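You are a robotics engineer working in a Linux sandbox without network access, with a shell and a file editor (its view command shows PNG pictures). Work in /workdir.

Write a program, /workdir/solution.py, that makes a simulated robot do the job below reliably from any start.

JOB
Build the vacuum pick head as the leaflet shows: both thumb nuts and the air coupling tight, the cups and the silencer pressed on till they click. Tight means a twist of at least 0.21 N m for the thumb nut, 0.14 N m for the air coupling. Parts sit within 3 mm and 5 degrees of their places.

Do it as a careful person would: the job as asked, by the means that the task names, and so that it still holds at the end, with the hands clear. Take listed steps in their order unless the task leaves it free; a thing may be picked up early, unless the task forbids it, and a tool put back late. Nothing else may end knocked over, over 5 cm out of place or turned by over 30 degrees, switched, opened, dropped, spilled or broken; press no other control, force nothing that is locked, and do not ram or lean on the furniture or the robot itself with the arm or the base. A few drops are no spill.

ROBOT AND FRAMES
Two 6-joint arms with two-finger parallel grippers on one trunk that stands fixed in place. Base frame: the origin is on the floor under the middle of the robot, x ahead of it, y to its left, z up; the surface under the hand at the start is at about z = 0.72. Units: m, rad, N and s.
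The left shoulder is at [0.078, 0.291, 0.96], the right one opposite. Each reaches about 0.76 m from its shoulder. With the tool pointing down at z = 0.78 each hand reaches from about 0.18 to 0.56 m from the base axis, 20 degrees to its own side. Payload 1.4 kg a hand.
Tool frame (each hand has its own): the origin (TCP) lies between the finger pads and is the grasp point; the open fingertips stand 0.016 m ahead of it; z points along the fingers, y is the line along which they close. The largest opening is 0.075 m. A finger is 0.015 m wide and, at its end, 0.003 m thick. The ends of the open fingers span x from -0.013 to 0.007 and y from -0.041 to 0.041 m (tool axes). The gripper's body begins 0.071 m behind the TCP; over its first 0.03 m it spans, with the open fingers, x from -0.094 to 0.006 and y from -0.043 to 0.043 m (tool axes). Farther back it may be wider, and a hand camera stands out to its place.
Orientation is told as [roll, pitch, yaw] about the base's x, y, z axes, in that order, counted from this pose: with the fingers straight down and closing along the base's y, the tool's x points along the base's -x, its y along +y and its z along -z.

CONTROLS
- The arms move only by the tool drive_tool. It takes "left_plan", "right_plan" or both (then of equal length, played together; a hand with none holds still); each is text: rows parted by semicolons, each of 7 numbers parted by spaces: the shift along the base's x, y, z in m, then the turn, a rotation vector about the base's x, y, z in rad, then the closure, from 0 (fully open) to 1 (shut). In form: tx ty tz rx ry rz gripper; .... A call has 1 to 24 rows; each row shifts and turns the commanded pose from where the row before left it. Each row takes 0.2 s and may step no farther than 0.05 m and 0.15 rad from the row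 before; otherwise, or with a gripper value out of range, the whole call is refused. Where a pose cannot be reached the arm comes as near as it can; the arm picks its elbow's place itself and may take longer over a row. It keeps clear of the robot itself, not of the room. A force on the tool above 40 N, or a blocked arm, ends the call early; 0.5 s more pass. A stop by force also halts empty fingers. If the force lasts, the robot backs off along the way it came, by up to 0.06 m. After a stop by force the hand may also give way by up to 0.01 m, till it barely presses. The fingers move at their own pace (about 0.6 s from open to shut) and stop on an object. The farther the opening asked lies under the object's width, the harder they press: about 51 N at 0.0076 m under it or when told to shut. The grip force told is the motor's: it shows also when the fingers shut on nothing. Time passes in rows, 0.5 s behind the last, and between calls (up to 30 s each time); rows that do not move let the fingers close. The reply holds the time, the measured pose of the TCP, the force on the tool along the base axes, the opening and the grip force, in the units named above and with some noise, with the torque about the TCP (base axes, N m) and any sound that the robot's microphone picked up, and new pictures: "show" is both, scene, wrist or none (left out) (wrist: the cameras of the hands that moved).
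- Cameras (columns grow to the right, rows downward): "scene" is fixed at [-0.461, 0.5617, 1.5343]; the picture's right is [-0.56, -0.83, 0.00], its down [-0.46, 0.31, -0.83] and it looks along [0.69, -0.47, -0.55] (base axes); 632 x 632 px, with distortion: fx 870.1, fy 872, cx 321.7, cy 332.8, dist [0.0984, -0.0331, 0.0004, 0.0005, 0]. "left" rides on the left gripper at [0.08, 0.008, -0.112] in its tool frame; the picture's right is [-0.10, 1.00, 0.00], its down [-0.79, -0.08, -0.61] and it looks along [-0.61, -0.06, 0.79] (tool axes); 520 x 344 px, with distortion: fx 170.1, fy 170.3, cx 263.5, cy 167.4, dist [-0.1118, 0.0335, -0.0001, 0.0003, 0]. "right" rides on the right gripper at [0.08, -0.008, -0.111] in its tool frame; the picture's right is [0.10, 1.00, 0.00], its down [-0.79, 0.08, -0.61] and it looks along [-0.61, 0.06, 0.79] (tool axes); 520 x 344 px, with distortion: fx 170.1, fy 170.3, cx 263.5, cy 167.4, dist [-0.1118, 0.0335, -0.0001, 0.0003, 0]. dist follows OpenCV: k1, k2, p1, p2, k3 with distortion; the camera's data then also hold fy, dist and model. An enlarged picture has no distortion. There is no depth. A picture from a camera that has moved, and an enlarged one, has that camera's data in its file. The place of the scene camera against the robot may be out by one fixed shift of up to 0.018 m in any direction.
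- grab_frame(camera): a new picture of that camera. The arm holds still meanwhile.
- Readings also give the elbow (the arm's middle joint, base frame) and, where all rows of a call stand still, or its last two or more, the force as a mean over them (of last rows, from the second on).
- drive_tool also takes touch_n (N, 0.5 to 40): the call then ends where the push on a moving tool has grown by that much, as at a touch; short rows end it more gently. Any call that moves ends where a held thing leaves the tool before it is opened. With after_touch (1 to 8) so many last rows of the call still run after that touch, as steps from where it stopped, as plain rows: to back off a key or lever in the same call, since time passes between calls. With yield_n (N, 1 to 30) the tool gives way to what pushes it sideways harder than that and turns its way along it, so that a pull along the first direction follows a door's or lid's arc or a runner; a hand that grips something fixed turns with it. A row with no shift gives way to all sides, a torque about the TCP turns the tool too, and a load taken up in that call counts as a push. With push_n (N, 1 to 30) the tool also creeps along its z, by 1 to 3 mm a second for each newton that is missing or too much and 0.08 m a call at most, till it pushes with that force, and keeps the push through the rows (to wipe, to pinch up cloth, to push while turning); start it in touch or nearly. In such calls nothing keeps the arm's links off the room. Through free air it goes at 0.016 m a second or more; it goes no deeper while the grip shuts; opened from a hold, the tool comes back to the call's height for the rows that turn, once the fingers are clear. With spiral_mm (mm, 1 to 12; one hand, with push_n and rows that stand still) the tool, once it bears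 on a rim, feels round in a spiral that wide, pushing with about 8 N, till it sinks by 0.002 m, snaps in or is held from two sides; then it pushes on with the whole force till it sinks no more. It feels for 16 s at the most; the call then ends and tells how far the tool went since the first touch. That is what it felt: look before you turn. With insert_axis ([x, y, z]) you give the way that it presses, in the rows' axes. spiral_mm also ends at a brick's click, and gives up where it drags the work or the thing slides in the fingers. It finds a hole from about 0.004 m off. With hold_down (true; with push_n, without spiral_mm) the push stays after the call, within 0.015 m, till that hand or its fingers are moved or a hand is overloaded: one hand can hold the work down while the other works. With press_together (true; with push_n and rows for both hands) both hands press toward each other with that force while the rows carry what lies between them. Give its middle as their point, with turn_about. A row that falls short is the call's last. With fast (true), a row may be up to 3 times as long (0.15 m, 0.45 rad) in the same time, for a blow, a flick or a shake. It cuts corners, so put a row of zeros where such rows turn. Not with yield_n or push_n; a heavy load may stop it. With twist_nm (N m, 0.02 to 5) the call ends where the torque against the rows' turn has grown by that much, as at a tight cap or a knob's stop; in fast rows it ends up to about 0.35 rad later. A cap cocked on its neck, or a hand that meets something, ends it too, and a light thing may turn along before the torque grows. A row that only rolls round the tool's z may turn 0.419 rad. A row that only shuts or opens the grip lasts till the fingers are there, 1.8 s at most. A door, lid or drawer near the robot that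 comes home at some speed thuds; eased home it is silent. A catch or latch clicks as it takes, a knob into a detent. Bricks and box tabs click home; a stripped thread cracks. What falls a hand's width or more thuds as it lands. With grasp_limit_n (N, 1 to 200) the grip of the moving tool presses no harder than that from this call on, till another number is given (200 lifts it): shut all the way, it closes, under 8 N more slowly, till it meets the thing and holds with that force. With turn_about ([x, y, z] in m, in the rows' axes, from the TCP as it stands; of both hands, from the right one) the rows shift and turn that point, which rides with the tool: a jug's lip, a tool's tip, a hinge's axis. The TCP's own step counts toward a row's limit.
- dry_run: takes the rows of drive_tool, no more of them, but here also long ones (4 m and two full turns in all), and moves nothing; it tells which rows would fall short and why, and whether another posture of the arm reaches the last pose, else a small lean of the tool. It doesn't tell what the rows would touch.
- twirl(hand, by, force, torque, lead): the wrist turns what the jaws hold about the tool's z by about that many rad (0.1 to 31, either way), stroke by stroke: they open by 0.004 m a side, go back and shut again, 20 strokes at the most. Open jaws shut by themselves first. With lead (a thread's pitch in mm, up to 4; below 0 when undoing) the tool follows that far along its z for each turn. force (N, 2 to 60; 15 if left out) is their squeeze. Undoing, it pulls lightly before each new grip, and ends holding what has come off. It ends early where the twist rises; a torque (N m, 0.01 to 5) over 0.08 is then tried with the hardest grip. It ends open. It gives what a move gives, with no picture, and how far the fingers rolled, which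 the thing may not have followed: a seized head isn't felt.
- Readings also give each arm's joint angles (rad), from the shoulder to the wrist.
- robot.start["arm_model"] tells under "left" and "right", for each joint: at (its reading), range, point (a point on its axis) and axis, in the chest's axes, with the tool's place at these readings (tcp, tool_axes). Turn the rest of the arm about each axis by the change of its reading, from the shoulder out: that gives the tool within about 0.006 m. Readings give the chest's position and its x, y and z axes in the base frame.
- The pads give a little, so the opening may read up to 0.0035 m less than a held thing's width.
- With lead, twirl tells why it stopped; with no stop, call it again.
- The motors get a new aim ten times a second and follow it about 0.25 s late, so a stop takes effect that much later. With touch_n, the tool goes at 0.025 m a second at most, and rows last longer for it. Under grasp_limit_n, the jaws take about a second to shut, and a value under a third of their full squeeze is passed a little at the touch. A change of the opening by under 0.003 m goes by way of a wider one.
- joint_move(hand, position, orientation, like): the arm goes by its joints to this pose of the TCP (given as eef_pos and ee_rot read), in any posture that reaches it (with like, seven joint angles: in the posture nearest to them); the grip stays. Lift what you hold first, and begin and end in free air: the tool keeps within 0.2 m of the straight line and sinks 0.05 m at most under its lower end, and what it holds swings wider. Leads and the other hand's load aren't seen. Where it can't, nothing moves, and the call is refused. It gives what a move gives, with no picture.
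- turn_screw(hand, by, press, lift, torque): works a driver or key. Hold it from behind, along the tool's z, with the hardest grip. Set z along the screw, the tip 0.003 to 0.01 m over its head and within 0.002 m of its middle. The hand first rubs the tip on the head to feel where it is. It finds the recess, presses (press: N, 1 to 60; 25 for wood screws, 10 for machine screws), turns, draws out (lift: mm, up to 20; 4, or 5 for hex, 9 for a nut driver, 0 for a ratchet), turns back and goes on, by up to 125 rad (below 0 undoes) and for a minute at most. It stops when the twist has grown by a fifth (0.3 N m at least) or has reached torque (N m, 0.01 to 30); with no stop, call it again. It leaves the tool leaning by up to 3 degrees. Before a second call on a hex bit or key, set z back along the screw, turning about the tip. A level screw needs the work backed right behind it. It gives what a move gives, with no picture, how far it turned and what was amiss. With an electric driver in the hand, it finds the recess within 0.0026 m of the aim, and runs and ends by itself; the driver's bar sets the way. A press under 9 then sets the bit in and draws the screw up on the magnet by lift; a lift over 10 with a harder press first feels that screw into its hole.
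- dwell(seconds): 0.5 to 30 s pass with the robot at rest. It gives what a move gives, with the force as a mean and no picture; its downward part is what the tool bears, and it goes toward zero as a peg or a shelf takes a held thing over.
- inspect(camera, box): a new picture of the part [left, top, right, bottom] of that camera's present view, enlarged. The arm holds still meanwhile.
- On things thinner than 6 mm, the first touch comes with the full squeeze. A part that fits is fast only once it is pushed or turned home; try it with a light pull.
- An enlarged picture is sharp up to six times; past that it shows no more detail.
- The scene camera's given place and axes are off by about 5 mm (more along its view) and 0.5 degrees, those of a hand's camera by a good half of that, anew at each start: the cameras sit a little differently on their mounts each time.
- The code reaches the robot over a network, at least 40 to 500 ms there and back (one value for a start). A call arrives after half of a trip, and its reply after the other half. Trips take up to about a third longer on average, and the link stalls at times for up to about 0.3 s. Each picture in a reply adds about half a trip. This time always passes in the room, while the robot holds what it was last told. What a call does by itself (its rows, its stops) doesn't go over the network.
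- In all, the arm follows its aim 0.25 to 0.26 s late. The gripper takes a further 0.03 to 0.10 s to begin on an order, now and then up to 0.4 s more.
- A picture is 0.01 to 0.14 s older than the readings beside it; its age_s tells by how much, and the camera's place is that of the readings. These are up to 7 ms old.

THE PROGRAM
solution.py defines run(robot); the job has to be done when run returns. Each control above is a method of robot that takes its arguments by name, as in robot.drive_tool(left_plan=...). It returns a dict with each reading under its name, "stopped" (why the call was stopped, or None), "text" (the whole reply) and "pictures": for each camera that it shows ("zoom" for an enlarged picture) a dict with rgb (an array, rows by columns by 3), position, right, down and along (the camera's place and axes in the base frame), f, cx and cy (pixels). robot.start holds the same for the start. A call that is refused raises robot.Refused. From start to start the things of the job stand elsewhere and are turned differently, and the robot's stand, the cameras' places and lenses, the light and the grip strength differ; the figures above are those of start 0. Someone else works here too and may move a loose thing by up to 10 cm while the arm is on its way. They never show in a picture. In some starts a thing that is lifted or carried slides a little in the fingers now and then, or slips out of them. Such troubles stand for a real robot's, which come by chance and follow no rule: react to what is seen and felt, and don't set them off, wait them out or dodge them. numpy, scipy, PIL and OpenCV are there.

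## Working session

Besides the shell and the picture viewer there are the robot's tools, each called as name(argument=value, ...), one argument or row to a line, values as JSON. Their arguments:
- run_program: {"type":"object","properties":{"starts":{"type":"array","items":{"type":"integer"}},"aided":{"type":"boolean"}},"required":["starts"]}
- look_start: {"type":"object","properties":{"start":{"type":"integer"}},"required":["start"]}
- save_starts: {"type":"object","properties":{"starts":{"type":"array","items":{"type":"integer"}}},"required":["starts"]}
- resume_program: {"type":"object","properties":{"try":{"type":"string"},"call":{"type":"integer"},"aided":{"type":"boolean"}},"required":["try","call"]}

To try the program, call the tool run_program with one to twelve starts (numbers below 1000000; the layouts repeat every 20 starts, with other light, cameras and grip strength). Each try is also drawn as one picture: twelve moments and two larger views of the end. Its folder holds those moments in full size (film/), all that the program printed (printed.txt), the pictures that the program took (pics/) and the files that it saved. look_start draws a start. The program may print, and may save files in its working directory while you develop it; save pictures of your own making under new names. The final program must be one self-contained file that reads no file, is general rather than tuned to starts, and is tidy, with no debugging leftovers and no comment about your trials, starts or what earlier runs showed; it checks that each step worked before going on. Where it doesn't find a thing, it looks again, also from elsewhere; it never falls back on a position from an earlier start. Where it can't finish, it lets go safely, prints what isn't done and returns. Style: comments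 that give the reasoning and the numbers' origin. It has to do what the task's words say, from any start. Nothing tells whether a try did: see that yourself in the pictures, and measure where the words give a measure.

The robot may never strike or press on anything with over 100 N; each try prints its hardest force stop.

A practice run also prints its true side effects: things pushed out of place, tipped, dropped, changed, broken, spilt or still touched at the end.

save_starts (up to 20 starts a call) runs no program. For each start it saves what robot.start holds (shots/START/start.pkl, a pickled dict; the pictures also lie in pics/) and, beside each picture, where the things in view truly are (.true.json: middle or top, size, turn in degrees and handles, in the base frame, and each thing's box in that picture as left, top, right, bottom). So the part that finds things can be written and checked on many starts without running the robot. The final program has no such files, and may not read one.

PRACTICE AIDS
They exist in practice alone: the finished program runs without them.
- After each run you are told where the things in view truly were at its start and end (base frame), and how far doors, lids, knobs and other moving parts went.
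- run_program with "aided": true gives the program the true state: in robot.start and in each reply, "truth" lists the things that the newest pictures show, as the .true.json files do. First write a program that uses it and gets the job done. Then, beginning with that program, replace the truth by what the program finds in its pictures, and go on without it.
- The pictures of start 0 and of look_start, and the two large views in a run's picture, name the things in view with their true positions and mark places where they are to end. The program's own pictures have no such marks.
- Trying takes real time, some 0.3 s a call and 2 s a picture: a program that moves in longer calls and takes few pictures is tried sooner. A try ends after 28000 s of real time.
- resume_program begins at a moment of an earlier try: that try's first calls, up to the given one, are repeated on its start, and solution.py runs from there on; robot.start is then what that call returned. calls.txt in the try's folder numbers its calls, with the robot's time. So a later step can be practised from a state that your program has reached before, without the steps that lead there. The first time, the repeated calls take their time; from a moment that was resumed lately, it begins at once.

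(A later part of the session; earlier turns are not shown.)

```bash
cd /workdir; cat src/p40* src/p42*
```

```text
# ---------------------------------------------------------------- looking

class Thing:
    """A part with its frame: in the room if loose, on the manifold if fitted, on the tool if held."""

    def __init__(self, shape, frame):
        self.shape, self.frame = shape, frame
        # Until it is seen from near, a loose part is known to some millimetres, and rests on its floor.
        if shape is KEEPER:
            self.doubt = spread((4, 4, 1.5), (1, 1, 2))
        elif self.lies:
            self.doubt = spread_about(frame, flat_pose(*self.waist, heading(frame[:3, 2])), (5, 5, 3), (0.1, 8, 8))
        else:
            self.doubt = spread((5, 5, 1), (0.5, 0.5, 0.1))
        self.examined = False

    @property
    def stands(self):
        return self.frame[2, 2] > 0.9

    @property
    def lies(self):
        """Whether it stands neither on its foot nor on its head."""
        return abs(self.frame[2, 2]) <= 0.9

    @property
    def waist(self):
        return carry(self.frame, UP * self.shape.waist)

    @property
    def hull(self):
        return carry(self.frame, self.shape.hull)

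    @property
    def middle(self):
        return self.hull.mean(axis=0)

    def yaws(self):
        """The two yaws of the tool at which the fingers close across it; none if any yaw will do."""
        yaw = heading(-self.frame[:3, 0 if self.shape is KEEPER else 2])
        return [yaw, yaw + math.pi] if self.shape is KEEPER or self.lies else []

    def upended(self):
        """Its frame if its ends changed places."""
        return self.frame @ pose(UP * self.shape.length, DOWN)

    def suited(self, yaw):
        """Of the yaws that suit it, the nearest to this one."""
        return min(self.yaws() or [yaw], key=lambda other: abs(wrap(other - yaw)))


class Hand(Arm):
    """An arm with its camera."""

    def __init__(self, robot, side, belief):
        super().__init__(robot, side, belief)
        self.wide_view = robot.start["pictures"][side]
        self.eye = inv(self.linkage.forward(self.joints)[0]) @ camera_pose(self.wide_view)
        self.tint = None  # the table's colour, as this camera shows it
        self.held = None

    def box_round(self, points, smallest):
        """The part of the wide view that holds these points of the tool's frame."""
        whole = np.array(self.wide_view["rgb"].shape[1::-1])
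        pixels = np.clip(wide_pixels(self.wide_view, carry(inv(self.eye), points)), 0, whole)
        size = whole * np.clip((np.ptp(pixels, axis=0) / whole).max(), smallest, 1)
        corner = np.clip((pixels.min(axis=0) + pixels.max(axis=0) - size) / 2, 0, whole - size)
        return [int(v) for v in (*corner, *(corner + size))]

    def drive(self, path, opening=None, still=0, **options):
        try:
            return super().drive(path, opening, still, **options)
        finally:
            self.check_hold()

    def check_hold(self):
        if self.held and self.opening < self.held.shape.grip_radius:
            name, self.held = self.held.shape.name, None
            raise Missing(f"the {name} has slipped out of the {self.side} hand")

    def hold(self, shape, frame):
        """Notes a part's frame on the tool, turned about its own axis so that its y is the closing line."""
        spin = heading(frame[1, :2]) - math.pi / 2
        if shape is KEEPER:
            spin = math.pi * round(spin / math.pi)
        self.held = Thing(shape, frame @ flat_pose(0, 0, 0, spin))

    @property
    def load(self):
        """The held part's frame in the room."""
        return self.pose @ self.held.frame

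    def holding(self, frame):
        """The tool's pose that brings the held part to this frame."""
        return frame @ inv(self.held.frame)

    def clear_of_table(self, frame):
        """A frame for the held part, raised as far as the fingertips would reach into the table."""
        return shifted(frame, UP * max(0, TABLE - carry(self.holding(frame), TIPS)[:, 2].min()))

    def sink(self, frame, force=0):
        """Slowly takes the held part toward a frame that it may not get to, and adds that force downward."""
        joints = self.nearby(self.holding(frame)) + self.lead + self.effort(force, self.load[:3, 3])
        self.drive(self.between(self.command, joints, 2.5 * MM))

    def press(self, force):
        """Presses the held part down with that force, and takes all sideways strain off it."""
        self.drive(self.between(self.command, self.joints + self.effort(force, self.load[:3, 3]), 8 * MM), still=1)

    def picture(self, box):
        """That part of the view, enlarged, with the hand itself masked."""
        self.settle()
        self.check_hold()
        shot = Shot(self.call("inspect", camera=self.side, box=box)["pictures"]["zoom"], self.tint, self.camera)
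        for side in (-1, 1):
            for corners in (np.vstack([FINGER[:7], FINGER_ROOT[[0, 2]]]), np.vstack([FINGER[6:], FINGER_ROOT])):
                shot.hide(carry(self.pose, finger_points(corners, self.opening, side) * MM))
        body = [(x, y, z) for x in (-94, 8) for y in (-50, 50) for z in (-130, -64)]
        shot.hide(carry(self.pose, np.array(body) * MM))
        return shot

    def look(self, points, margin=0.0, zoom=6):
        """A picture of these points of the room, enlarged as far as they and the zoom allow."""
        points = np.reshape(points, (-1, 1, 3)) + margin * np.vstack([np.eye(3), -np.eye(3)])
        return self.picture(self.box_round(carry(inv(self.pose), points.reshape(-1, 3)), 1 / zoom))

    def face(self, point, swing, tilt, distance):
        """Brings the camera that far from a point, which then shows clear of the fingers. False if out of reach.

        swing turns the view away from the arm's own direction, tilt counts from the vertical.
        """
        yaw = self.bearing(point) + swing * DEG * self.sign
        for slant in np.arange(tilt, 62, 4) * DEG:
            axes = tool_axes(yaw, slant - 15 * DEG)
            target = pose(point + distance * leaning(yaw, slant)[:, 2] - axes @ self.eye[:3, 3], axes)
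            if self.slack_at(target) > 0.03:
                self.travel(target, opening=None if self.held else FULL_OPENING)
                return True
        return False

    @property
    def camera(self):
        return self.pose @ self.eye

    def calibrate_eye(self):
        """Finds the camera's true place on the hand from the outline of the dark fingers.

        Of pictures from several stations the brightest is kept at each pixel, so that nothing
        dark behind the fingers remains.
        """
        box = self.box_round(np.array([(0, -34, 25), (0, 34, 25), (6, -34, -30), (6, 34, -30)]) * MM, 0.3)
        pictures = []
        for x, y, z, yaw, lean in ((0.27, 0.3, 0.97, -12, 0), (0.33, 0.22, 0.98, -29, 6), (0.39, 0.12, 0.99, -12, 20)):
            station = pose((x, y * self.sign, z), tool_axes(yaw * DEG * self.sign, lean * DEG))
            self.move(station, opening=34 * MM, still=2)
            pictures.append(self.call("inspect", camera=self.side, box=box)["pictures"]["zoom"])
        self.tint = table_tint(self.call("grab_frame", camera=self.side)["pictures"][self.side])
        brightest = np.max([picture["rgb"] for picture in pictures], axis=0)
        shot = Shot({**pictures[0], "rgb": brightest}, self.tint, self.camera)
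        edges = finger_edges(self.opening)
        model = lambda frame: unmasked(shot, frame, edges, shot.mask)
        fit = Fit(shot, inv(self.eye), spread(3, 0.3), model, (24, 16, 10, 6, 4, 3, 2, 2))
        SHOW("eye", shot, [fit], step_between(inv(self.eye), fit.frame) * U6, bad=fit.share < 0.6)  #DBG
        if fit.share < 0.5:
            raise Trouble(f"the {self.side} camera does not show its fingers")
        self.eye = inv(fit.frame)

    def sensitivity(self, thing):
        """How the pose of a thing in the camera's frame depends on the arm's unknowns."""
        errors = self.belief.mean[self.part]
        seen = inv(self.camera) @ thing
        effect = np.zeros((6, len(self.belief.mean)))
        for i, change in enumerate(np.eye(15) * 1e-5):
            camera = self.true_pose(self.joints, errors + change, self.play) @ self.eye
            effect[:, self.part.start + i] = step_between(seen, inv(camera) @ thing) / 1e-5
        return effect

    def track_manifold(self, shot, model, reaches, start=None):
        """Fits the manifold in a picture; the result is for take_in."""
        manifold = self.belief.manifold
        effect = self.sensitivity(manifold)
        effect[:2, 30:32] = manifold[:2, :2].T
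        effect[5, 32] = 1
        expected = effect @ self.belief.cov @ effect.T + spread(0.2, 0.1)
        guess = inv(self.camera) @ manifold
        fit = Fit(shot, guess, expected, model, reaches, start)
        fit.evidence = effect, expected, step_between(guess, fit.frame), fit.information
        return fit
# ---------------------------------------------------------------- finding things in views from many sides

CELL = 2 * MM
PLAN = np.stack(np.meshgrid(np.arange(0.16, 0.8, CELL), np.arange(-0.5, 0.5, CELL), [0.0], indexing="ij"), axis=-1)[:, :, 0]
TRAY_TOP = TABLE + 12 * MM
TRAY_SIZE = np.array([100, 50]) * MM  # half sizes


def ramp(value, zero, one):
    return np.clip((value - zero) / (one - zero), 0, 1)


def colours_of(shot):
    """How much each pixel has of each colour. The limits lie midway between the table's and the parts'."""
    hue = shot.channels / np.maximum(shot.channels[LIGHT], 0.15)
    beige = ramp(np.maximum(np.abs(hue[METAL]), np.abs(hue[BRASS])), 0.1, 0.05)
    light = shot.channels[LIGHT]
    if beige.mean() > 0.1:  # the camera sets its exposure anew for each picture
        light = light / np.median(light[beige > 0])
    brass, red, blue = ramp(hue[BRASS], 0.2, 0.45), ramp(hue[RED], 0.4, 0.8), ramp(hue[METAL], 0.5, 0.95)
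    metal = ramp(hue[METAL], 0.04, 0.11) * (1 - blue) * ramp(light, 0.5, 0.7)
    dark = ramp(light, 0.6, 0.45) * (1 - brass) * (1 - red) * (1 - blue)
    slope = np.hypot(*np.gradient(cv2.GaussianBlur(light, (0, 0), 1)))
    return np.float32([dark, metal, brass, red, blue, beige * ramp(light, 0.45, 0.6), ramp(slope, 0.02, 0.04)])


class Survey:
    """Pictures of the bench from many sides. A thing is where its colours agree in all of them."""

    def __init__(self, shots):
        self.shots = shots
        self.colours = [colours_of(shot) for shot in shots]

    def sample(self, index, colour, points):
        """That colour at points of the room in one picture, and whether they are in view there."""
        shot = self.shots[index]
        pixels = shot.pixels(carry(inv(shot.camera), points)).astype(np.float32)
        seen = cv2.remap(1 - shot.mask, pixels, None, cv2.INTER_NEAREST)
        return cv2.remap(self.colours[index][colour], pixels, None, cv2.INTER_LINEAR) * seen, seen

    def summed(self, colour, points):
        """The sums of both over all pictures."""
        return np.sum([self.sample(i, colour, points) for i in range(len(self.shots))], axis=0)

    def from_above(self, colour, height):
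        """For each cell of the plan, the share of the views in which it has that colour at that height."""
        values, seen = self.summed(colour, PLAN + np.multiply.outer(height, UP))
        return values / np.maximum(seen, 2)

    def plates(self, colour, height, half_size, count):
        """The frames of so many level rectangles of that colour, with their scores (up to 1)."""
        image = self.from_above(colour, height).astype(np.float32)
        half = int(norm(half_size) / CELL) + 6
        x, y = np.mgrid[-half:half + 1, -half:half + 1] * CELL
        scores, yaws = [], np.arange(0, 180, 2) * DEG
        for yaw in yaws:
            along, across = x * math.cos(yaw) + y * math.sin(yaw), y * math.cos(yaw) - x * math.sin(yaw)
            outside = np.maximum(np.abs(along) - half_size[0], np.abs(across) - half_size[1])
            inner, outer = (outside < 0) & (outside > -12 * MM), (outside > 0) & (outside < 10 * MM)
            scores.append(cv2.filter2D(image, -1, np.float32(inner / inner.sum() - outer / outer.sum())))
        best, scores = np.argmax(scores, axis=0), np.max(scores, axis=0)
        found = []
        for _ in range(count):
            cell = np.unravel_index(scores.argmax(), scores.shape)
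            found.append((scores[cell], flat_pose(*PLAN[cell][:2], height, yaws[best[cell]])))
            scores[norm(PLAN - PLAN[cell], axis=2) < 1.5 * half_size[0]] = 0
        return found

    def hide(self, points):
        """Marks the hull of these points as explained in all pictures."""
        for shot in self.shots:
            shot.hide(points, 2)

    def hide_walls(self, frame, corners, low, high):
        """The same for the rim of a plate (mm), and for those of its sides that face the camera."""
        for shot in self.shots:
            eye = (inv(frame) @ shot.camera)[:2, 3] / MM
            for a, b in zip(corners, np.roll(corners, -1, axis=0)):
                heights = high, low if np.linalg.det([eye - a, b - a]) > 0 else high - 1
                shot.hide(carry(frame, np.array([(*end, z) for end in (a, b) for z in heights]) * MM), 5)

    def agreement(self, shape, feet, axis):
        """For each guess at a part's foot: its colours within its outline, less those round it."""
        main = shape.paint[0][2]
        heights = [z for z, _, colour in shape.paint if colour == main]
        inside = [(z, r, angle, colour) for z, r, colour in shape.paint for angle in (-0.8, 0, 0.8)]
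        around = [(z, np.interp(z * MM, shape.heights, shape.radii) / MM + 4, angle, main)
                  for z in set(heights) for angle in (-1.57, 1.57)]
        around += [(z, r, angle, main) for angle in (-0.4, 0, 0.4) for z, r in (
            (shape.length / MM + 3, -shape.radii[-2:].max() / MM - 3), (min(heights) - 7, shape.radius / MM + 3))]
        z, r, angle, colours = np.array(inside + around).T
        weights = np.r_[np.full(len(inside), 1 / len(inside)), np.full(len(around), -1 / len(around))]
        spots = np.c_[z, r * np.cos(angle), r * np.sin(angle)] * MM
        total, views = np.zeros(len(feet)), np.zeros(len(feet))
        for i, shot in enumerate(self.shots):
            pixels = shot.pixels(carry(inv(shot.camera), feet + axis * shape.waist))
            shown = np.flatnonzero(((pixels > 0) & (pixels < shot.mask.shape[::-1])).all(axis=1))
            if not len(shown):
                continue
            side = unit(np.cross(axis, shot.camera[:3, 3] - feet[shown]))
            points = feet[shown, None] + spots[:, :1] * axis + spots[:, 1:] @ np.stack([np.cross(side, axis), side], axis=1)
            score, seen = 0, 0
            for colour in set(colours):
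                these = colours == colour
                values, in_view = self.sample(i, int(colour), points[:, these])
                score += values @ weights[these]
                seen += in_view @ np.maximum(weights[these], 0)
            total[shown] += np.where(seen > 0.6, score / np.maximum(seen, 0.6), 0)
            views[shown] += seen > 0.6
        return total / np.maximum(views + 0.3, min(2.5, len(self.shots)))

    def guesses(self, shape, floor, table):
        """The best feet and axes for a part, standing or lying, wherever its main colour shows."""
        middle, main = shape.paint[0][0] * MM, shape.paint[0][2]
        found = []
        for height, axes in ((middle, [UP]), (shape.radius, [toward(yaw * DEG) for yaw in range(0, 360, 15)])):
            image = self.from_above(main, floor + height)
            blob = cv2.blur(image, (5, 5)) - cv2.blur(image, (21, 21))
            cells = (blob > 0.12) & (cv2.dilate(image, np.ones((5, 5))) > 0.55) & table
            if not cells.any():
                continue
            spots = (PLAN[cells] + UP * (floor[cells, None] + height))[:30000]
            scores = np.array([self.agreement(shape, spots - axis * middle, axis) for axis in axes])
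            best, scores = scores.argmax(axis=0), scores.max(axis=0)
            while scores.max() > 0.3:
                i = scores.argmax()
                found.append((shape, spots[i] - axes[best[i]] * middle, axes[best[i]]))
                scores[norm(spots - spots[i], axis=1) < 12 * MM] = 0
        return found

    def parts(self, wanted, floor, table):
        """The frames of the wanted parts (shape: count). Each find explains its pixels before the next."""
        wanted = dict(wanted)
        guesses = [guess for shape in wanted if wanted[shape] for guess in self.guesses(shape, floor, table)]
        found = []
        while guesses:
            scores = [self.agreement(shape, foot[None], axis)[0] for shape, foot, axis in guesses]
            if max(scores) < 0.35:
                break
            shape, foot, axis = guesses.pop(int(np.argmax(scores)))
            found.append(Thing(shape, axis_pose(foot, axis)))
            found[-1].score = max(scores)  #DBG
            self.hide(carry(found[-1].frame, shape.hull))
            wanted[shape] -= 1
            guesses = [guess for guess in guesses if wanted[guess[0]]]
        return found
```

```bash
cd /workdir; cat src/p10* src/p20*
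```

```text
"""Builds the vacuum pick head in the leaflet's order: six stems, the keeper plate, two thumb nuts,
six cups, the air coupling and the silencer.

The holes forgive about a millimetre, but the soft arms lie centimetres from where their motors read.
So the hand cameras measure everything. Each fits the edges of a part's model to an enlarged picture,
and a Kalman filter learns from the pictures of the manifold how the joints are off. A part is seen
before it is taken, in the fingers, and again in its place; the last millimetre is found by feel.
After any trouble the bench is surveyed anew, and what has fallen is picked up and stood upright.

Lengths are in metres and angles in radians, unless a table or a comment says otherwise.
"""

import itertools
import math
from collections import Counter
from contextlib import suppress
from typing import NamedTuple

import cv2
import numpy as np
from scipy.ndimage import map_coordinates
from scipy.spatial.transform import Rotation

MM = 0.001
DEG = math.pi / 180
UP = np.array([0.0, 0.0, 1.0])
DOWN = np.diag([-1.0, 1.0, -1.0])  # the tool's axes at roll = pitch = yaw = 0
inv = np.linalg.inv
norm = np.linalg.norm


# ---------------------------------------------------------------- poses (4 x 4 matrices)

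def turn(vector):
    """Rotation matrix of a rotation vector."""
    return cv2.Rodrigues(np.asarray(vector, float))[0]


def turn_of(matrix):
    """Rotation vector of a rotation matrix."""
    return Rotation.from_matrix(matrix).as_rotvec()


def squared(axes):
    """The rotation matrix nearest to axes that were told with few digits."""
    return Rotation.from_matrix(axes).as_matrix()


def pose(place=(0, 0, 0), axes=None):
    result = np.eye(4)
    result[:3, 3] = place
    if axes is not None:
        result[:3, :3] = axes
    return result


def flat_pose(x, y, z, yaw):
    return pose((x, y, z), turn(UP * yaw))


def axis_pose(place, axis):
    """A frame whose z lies along the axis."""
    across = np.cross(UP, axis)
    return pose(place, turn(unit(across) * math.atan2(norm(across), axis[2])))


def nudge(frame, step):
    """The frame after a step (shift, turn) along and about its own axes."""
    return frame @ pose(step[:3], turn(step[3:]))


def step_between(first, second):
    """The step for which nudge(first, step) is second."""
    change = inv(first) @ second
    return np.r_[change[:3, 3], turn_of(change[:3, :3])]


def gap(first, second):
    """The shift and turn from one pose to another, in the base's axes."""
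    return np.r_[second[:3, 3] - first[:3, 3], turn_of(second[:3, :3] @ first[:3, :3].T)]


def shifted(frame, shift):
    """The frame moved along the base's axes."""
    return pose(frame[:3, 3] + shift, frame[:3, :3])


def carry(frame, points):
    return np.asarray(points) @ frame[:3, :3].T + frame[:3, 3]


def unit(vectors):
    return vectors / np.maximum(norm(vectors, axis=-1, keepdims=True), 1e-12)


def wrap(angle):
    return (angle + math.pi) % (2 * math.pi) - math.pi


def heading(vector):
    return math.atan2(vector[1], vector[0])


def toward(yaw):
    return np.array([math.cos(yaw), math.sin(yaw), 0.0])


def leaning(yaw, lean):
    """Axes with a level y, leant so that their lower end points toward yaw."""
    return turn(UP * yaw) @ turn((0, -lean, 0))


def tilt_of(axes):
    """The lean of such axes."""
    return math.atan2(axes[2, 0], axes[2, 2])


def tool_axes(yaw, lean):
    return leaning(yaw, lean) @ DOWN


def spread(shift, angle):
    """Covariance of a step, from standard deviations in mm and degrees (one or three each)."""
    return np.diag(np.r_[np.ones(3) * shift * MM, np.ones(3) * angle * DEG] ** 2)


def spread_about(frame, pivot, shift, angle):
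    """The same for a frame that is in doubt along and about the axes of another frame."""
    local = inv(frame) @ pivot
    axes, place = local[:3, :3], local[:3, 3]
    effect = np.block([[axes, np.cross(place, axes.T).T], [np.zeros((3, 3)), axes]])
    return effect @ spread(shift, angle) @ effect.T
# ---------------------------------------------------------------- the arms

TABLE = 0.72  # the frame that all estimates share is tied to the table at this height
JOINTS = [0, 1, 3, 4, 5, 6]  # the third of the seven readings belongs to no real joint
FULL_OPENING = 75 * MM
WRIST, WRIST_RADIUS = np.array([-44, 0, -166]) * MM, 45 * MM  # its middle in the tool's frame, and the room it takes
TRAVEL_HEIGHT = 0.875  # a held stem then passes 2 cm over the finished head

# How the true joints differ from the motors' readings, fitted to pictures of the manifold.
SAG = np.array([0, -2.6, 0.1, -6.5, -7.4, 0]) * DEG  # per metre of the hand's lever about the joint
HAND_WEIGHT_AT = np.array([-44, 0, -130]) * MM
BACKLASH = np.array([2.3, 0, 0, 0, 1.4, 0.65]) * 1e-3  # rad to either side
BACKLASH_TRAVEL = 0.003  # rad that the motor goes from the middle of the play to its end
STIFFNESS = np.array([80, 80, 80, 10, 10, 10])  # N m per rad that a command leads its joint


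class Trouble(Exception):
    """A step that could not be done."""


class Missing(Trouble):
    """A thing is not where it was thought to be."""


class Linkage:
    """Kinematics of one arm, as its motors read it."""

    def __init__(self, start, side):
        model = start["arm_model"][side]
        chest = np.array(start["chest position"])
        self.zero = np.array(model["at"])[JOINTS]
        self.points = np.array(model["point"])[JOINTS] + chest
        self.axes = unit(np.array(model["axis"])[JOINTS])
        self.low, self.high = np.array(model["range"])[JOINTS].T
        self.tool = pose(chest + model["tcp"], squared(np.transpose(model["tool_axes"])))
        self.foot = self.points[0]
        self.mirror = -np.sign(self.axes[0, 2])  # the right arm counts its swivels the other way

    def forward(self, joints):
        """The tool's pose, and the Jacobian of its shift and turn in base axes."""
        frame = np.eye(4)
        axes, points = np.empty((6, 3)), np.empty((6, 3))
        for i, angle in enumerate(joints - self.zero):
            axes[i], points[i] = frame[:3, :3] @ self.axes[i], carry(frame, self.points[i])
            spin = turn(self.axes[i] * angle)
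            frame = frame @ pose(self.points[i] - spin @ self.points[i], spin)
        frame = frame @ self.tool
        return frame, np.vstack([np.cross(axes, frame[:3, 3] - points).T, axes.T])

    def inverse(self, target, joints=None):
        """The joint angles for a pose with the elbow up, or None if it is out of reach."""
        if joints is None:
            bearing = heading(target[:3, 3] - 0.2 * target[:3, 2] - self.foot)
            roll = wrap(heading(target[:3, 1]) - 90 * DEG - bearing)
            joints = np.array([-self.mirror * bearing, 0.7, 1.4, 0.8, 1.57, self.mirror * roll])
        joints = joints.copy()
        for _ in range(20):
            frame, jacobian = self.forward(joints)
            miss = gap(frame, target)
            if np.abs(miss).max() < 1e-6:
                return joints
            change = jacobian.T @ np.linalg.solve(jacobian @ jacobian.T + 1e-6 * np.eye(6), miss)
            joints += change * min(1, 0.4 / np.abs(change).max())
            joints[2] = max(joints[2], 0.3)  # the elbow is straight at 0.24 rad
        return None

    def slack(self, joints):
        """How far (rad) the posture is from a joint's stop or from a stretched elbow."""
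        return min((joints - self.low).min(), (self.high - joints).min(), (joints[2] - 0.45) / 2)


class Belief:
    """A Kalman filter over what is unknown about both arms and the manifold's place.

    Each arm has 15 numbers: six joint offsets, the shift of its foot, and a small rest of the
    tool's pose that is forgotten as the arm moves. The last three are the manifold's x, y and yaw.
    """

    ARM = np.r_[np.array([1.5, 0.4, 0.6, 2, 3.5, 3]) * DEG, np.array([8, 4, 3]) * MM, [0.5 * MM] * 3, [0.15 * DEG] * 3]
    MANIFOLD = slice(30, 33)

    def __init__(self):
        self.mean = np.zeros(33)
        self.mean[[1, 16]] = -1.1 * DEG  # the shoulder always hangs that much beside its reading
        self.cov = np.diag(np.r_[self.ARM, self.ARM, 1, 1, 1] ** 2)

    def fade(self, part, keep, deviations):
        """Keeps that share of some numbers and makes up the rest with fresh doubt."""
        self.mean[part] *= keep
        self.cov[part] *= keep
        self.cov[:, part] *= keep
        self.cov[part, part] += np.diag(np.square(deviations)) * (1 - keep ** 2)

    def update(self, effect, expected, step, information):
        """Takes in a fitted pose: effect maps the state to it, expected was its covariance before."""
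        shared = self.cov @ effect.T
        self.mean += shared @ np.linalg.solve(expected, step)
        self.cov -= shared @ information @ np.linalg.solve(np.eye(6) + expected @ information, shared.T)
        self.cov = (self.cov + self.cov.T) / 2

    @property
    def manifold(self):
        x, y, yaw = self.mean[self.MANIFOLD]
        return flat_pose(x, y, TABLE + MANIFOLD_HEIGHT, yaw)

    def place_manifold(self, frame, shift, angle):
        """Starts afresh on the manifold's place, with that doubt in mm and degrees."""
        self.fade(self.MANIFOLD, 0, [shift * MM, shift * MM, angle * DEG])
        self.mean[self.MANIFOLD] = frame[0, 3], frame[1, 3], heading(frame[:3, 0])

    def jostle_manifold(self, shift, angle):
        """Adds to the doubt about the manifold's place, as it lies loose and has been worked on."""
        self.cov[self.MANIFOLD, self.MANIFOLD] += np.diag([shift * MM, shift * MM, angle * DEG]) ** 2


class Arm:
    """Moves one hand by its true pose, which is the reading corrected by the belief."""

    def __init__(self, robot, side, belief):
        self.robot, self.side, self.belief = robot, side, belief
        self.sign = 1 if side == "left" else -1
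        self.part = slice(0, 15) if side == "left" else slice(15, 30)
        self.linkage = Linkage(robot.start, side)
        self.joints = np.array(robot.start[side + "_joint angles"])[JOINTS]
        self.play = np.zeros(6)  # where each joint is in its backlash, -1 to 1
        self.lead = np.zeros(6)  # by how much the command leads each joint
        self.told_opening = FULL_OPENING
        self.settled = True
        self.heard = ""
        self.read(robot.start)
        self.command = self.joints.copy()

    def read(self, reply):
        value = lambda name: reply[f"{self.side}_{name}"]
        told = pose(value("eef_pos"), Rotation.from_euler("xyz", value("ee_rot")).as_matrix() @ DOWN)
        # The pose is told with more digits than the joint angles.
        rounded = np.array(value("joint angles"))[JOINTS]
        joints = self.linkage.inverse(told, rounded)
        joints = rounded if joints is None else joints
        moved = joints - self.joints
        self.joints = joints
        self.play = np.clip(self.play + moved / BACKLASH_TRAVEL, -1, 1)
        self.opening = value("gripper_width")
        self.force = np.array(reply.get(f"{self.side}_mean force", value("force")))  #DBG
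        self.twist = value("moment")[2]
        self.heard += str(reply.get("heard", ""))
        way = np.abs(moved).sum()
        first = self.part.start
        self.belief.fade(slice(first + 9, first + 15), math.exp(-way / 0.6), Belief.ARM[9:])
        self.belief.fade(slice(first, first + 6), 1 - 1e-4 * min(way, 1), Belief.ARM[:6])

    def true_pose(self, joints, errors=None, play=0):
        errors = self.belief.mean[self.part] if errors is None else errors
        frame, jacobian = self.linkage.forward(joints)
        lever = jacobian[2] + np.cross(jacobian[3:].T, frame[:3, :3] @ HAND_WEIGHT_AT)[:, 2]
        frame = self.linkage.forward(joints + errors[:6] + SAG * lever - BACKLASH * play)[0]
        return nudge(shifted(frame, errors[6:9]), errors[9:])

    @property
    def pose(self):
        return self.true_pose(self.joints, play=self.play)

    def joints_for(self, target, guess=None, play=0):
        """The readings at which the tool truly has this pose, or None."""
        joints = self.linkage.inverse(target, guess) if guess is None else guess
        for _ in range(3):
            if joints is None:
                return None
            joints = self.linkage.inverse(self.linkage.forward(joints)[0] @ inv(self.true_pose(joints, play=play)) @ target, joints)
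        return joints

    def slack_at(self, target):
        # The wrist lies 0.17 m behind the tool's origin; a quick test spares most hopeless searches.
        joints = None if self.distance(carry(target, -0.17 * UP)) > 0.54 else self.joints_for(target)
        return -math.inf if joints is None else self.linkage.slack(joints)

    def reach(self, target, guess=None, play=0):
        joints = self.joints_for(target, guess, play)
        if joints is None or self.linkage.slack(joints) < -0.08:
            raise Trouble(f"the {self.side} hand cannot reach {target[:3, 3].round(3)}")
        return joints

    def nearby(self, target):
        """The readings for a pose so near that the backlash stays as it is."""
        return self.reach(target, self.joints, self.play)

    def wrist(self, target):
        """The middle of the wrist and of the motor that stands out from it, with the tool at this pose."""
        middle = carry(target, WRIST)
        outward = unit(np.cross(target[:3, 2], np.cross(UP, toward(self.bearing(middle)))))
        return middle + np.array([[0], [35], [70]]) * MM * outward

    def bearing(self, point):
        return heading(point - self.linkage.foot)

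    def distance(self, points):
        return norm((points - self.linkage.foot)[..., :2], axis=-1)

    def call(self, name, **arguments):
        reply = getattr(self.robot, name)(**arguments)
        LOG(self, name, arguments, reply)  #DBG
        return reply

    def drive(self, path, opening=None, still=0, **options):
        """Commands the joints through the postures, and then stands for so many rows.

        Returns whether a limit on the twist among the options has ended the move.
        """
        corners = [self.command] + list(path)
        path = corners[:1] + [joints for a, b in zip(corners, corners[1:]) for joints in self.between(a, b, 0.048)]
        path += corners[-1:] * still
        self.told_opening = self.told_opening if opening is None else opening
        frames = [self.linkage.forward(joints)[0] for joints in path]
        rows = [" ".join(f"{v:.6f}" for v in (*gap(a, b), 1 - self.told_opening / FULL_OPENING))
                for a, b in zip(frames, frames[1:])]
        for first in range(0, len(rows), 24):  # the most rows that a call takes
            reply = self.call("drive_tool", **{self.side + "_plan": ";".join(rows[first:first + 24])}, **options)
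            self.command, self.settled = path[:first + 25][-1], False
            self.read(reply)
            if reply["stopped"] or "out of reach" in reply["text"]:
                self.command = self.joints.copy()  # the robot goes on from where it has got to
                if "twist_nm" in options and any(word in str(reply["stopped"]) for word in ("twist", "torque")):
                    return True
                if reply["stopped"] or first + 24 < len(rows):
                    raise Trouble(f"the {self.side} hand was stopped: {reply['stopped'] or 'out of reach'}")
        return False

    def between(self, first, last, stride):
        """Postures from one to another whose rows keep within the stride and the limit on turns.

        A nearly straight elbow has to move far for a short step, and shakes the arm unless it goes slowly.
        """
        count = 1 + int(5 * abs(last[2] - first[2]) / max(min(first[2], last[2]), 0.3))
        while True:
            path = np.linspace(first, last, count + 1)
            frames = [self.linkage.forward(joints)[0] for joints in path]
            steps = np.array([gap(a, b) for a, b in zip(frames, frames[1:])])
            excess = max(norm(steps[:, :3], axis=1).max() / stride, norm(steps[:, 3:], axis=1).max() / 0.135)
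            if excess <= 1:
                return list(path[1:])
            count = max(count + 1, int(count * excess))

    def route(self, targets, stride):
        """Postures along straight lines through true poses; the joints share out the turning."""
        path, joints, place = [], self.joints, self.pose[:3, 3]
        for target in targets:
            leg = self.between(joints, self.reach(target), stride)
            for count, posture in enumerate(leg, 1):
                frame = self.true_pose(posture)
                frame[:3, 3] = place + (target[:3, 3] - place) * count / len(leg)
                straight = self.joints_for(frame, posture)
                if straight is not None and self.linkage.slack(straight) > 0:
                    posture = straight
                path += self.between(joints, posture, stride * 1.1)
                joints = posture
            place = target[:3, 3]
        return path

    def move(self, *targets, stride=0.04, **options):
        """Goes through the poses; the arm comes to rest some millimetres off the last."""
        path = np.array(self.route(targets, stride))
        path += (self.command - self.joints) * np.linspace(1, 0, len(path) + 1)[1:, None]
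        self.drive(path, **options)
        self.lead = 0.7 * (self.command - self.joints)

    def correct(self, target, stride=0.01, **options):
        """A short step to the pose, with the command leading by what the joints have trailed so far.

        Every move ends with a fresh scatter of about 0.6 mm, so the lead is a running mean.
        """
        self.drive(self.between(self.command, self.nearby(target) + self.lead, stride), **options)
        self.lead += 0.45 * (self.command - self.joints - self.lead)

    def line_up(self, target, tolerance, **options):
        """Corrects until the tool is that near to the vertical through the pose, four times at most."""
        for _ in range(4):
            self.correct(target, **options)
            if norm(gap(self.pose, target)[:2]) < tolerance:
                return

    def effort(self, force, point):
        """The lead of the joints' commands with which the hand presses down on a point with that force."""
        jacobian = self.linkage.forward(self.joints)[1]
        return -force * jacobian.T @ np.r_[UP, np.cross(point - self.pose[:3, 3], UP)] / STIFFNESS

    def relax(self, force=0):
        """Takes the command back to where the arm is, so that it presses down with only that force."""
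        self.lead = np.zeros(6)
        self.drive(self.between(self.command, self.joints + self.effort(force, self.pose[:3, 3]), 0.025))

    def grip(self, opening, **options):
        self.drive([], opening=opening, still=2, **options)

    def eased(self, target):
        """The pose, leant outward as far as it takes to reach it."""
        across = np.cross(toward(self.bearing(target[:3, 3])), UP)
        for lean in np.arange(0, 40, 3) * DEG:
            leant = pose(target[:3, 3], turn(across * lean) @ target[:3, :3])
            if self.slack_at(leant) > 0.03:
                return leant
        return target

    def travel(self, target, **options):
        """Goes up, across and down to a pose."""
        height = max(TRAVEL_HEIGHT, target[2, 3])
        corners = [self.eased(shifted(end, UP * (min(height, end[2, 3] + 0.13) - end[2, 3])))
                   for end in (self.pose, target) if end[2, 3] < height - 0.01]
        self.move(*corners, target, **options)

    def park(self):
        """Gets out of the other arm's way, high over the near corner of the table."""
        home = pose((0.22, 0.4 * self.sign, 0.95), DOWN)
        if norm(gap(self.pose, home)[:3]) > 0.05:
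            self.travel(home)

    def settle(self):
        """Lets the arm come to rest, so that the readings fit the next picture. Stretched out, it swings longer."""
        for _ in range(4):
            if not self.settled:
                before = self.pose
                self.read(self.call("dwell", seconds=0.5))
                self.settled = norm(gap(before, self.pose)[:3]) < 2 * MM
```

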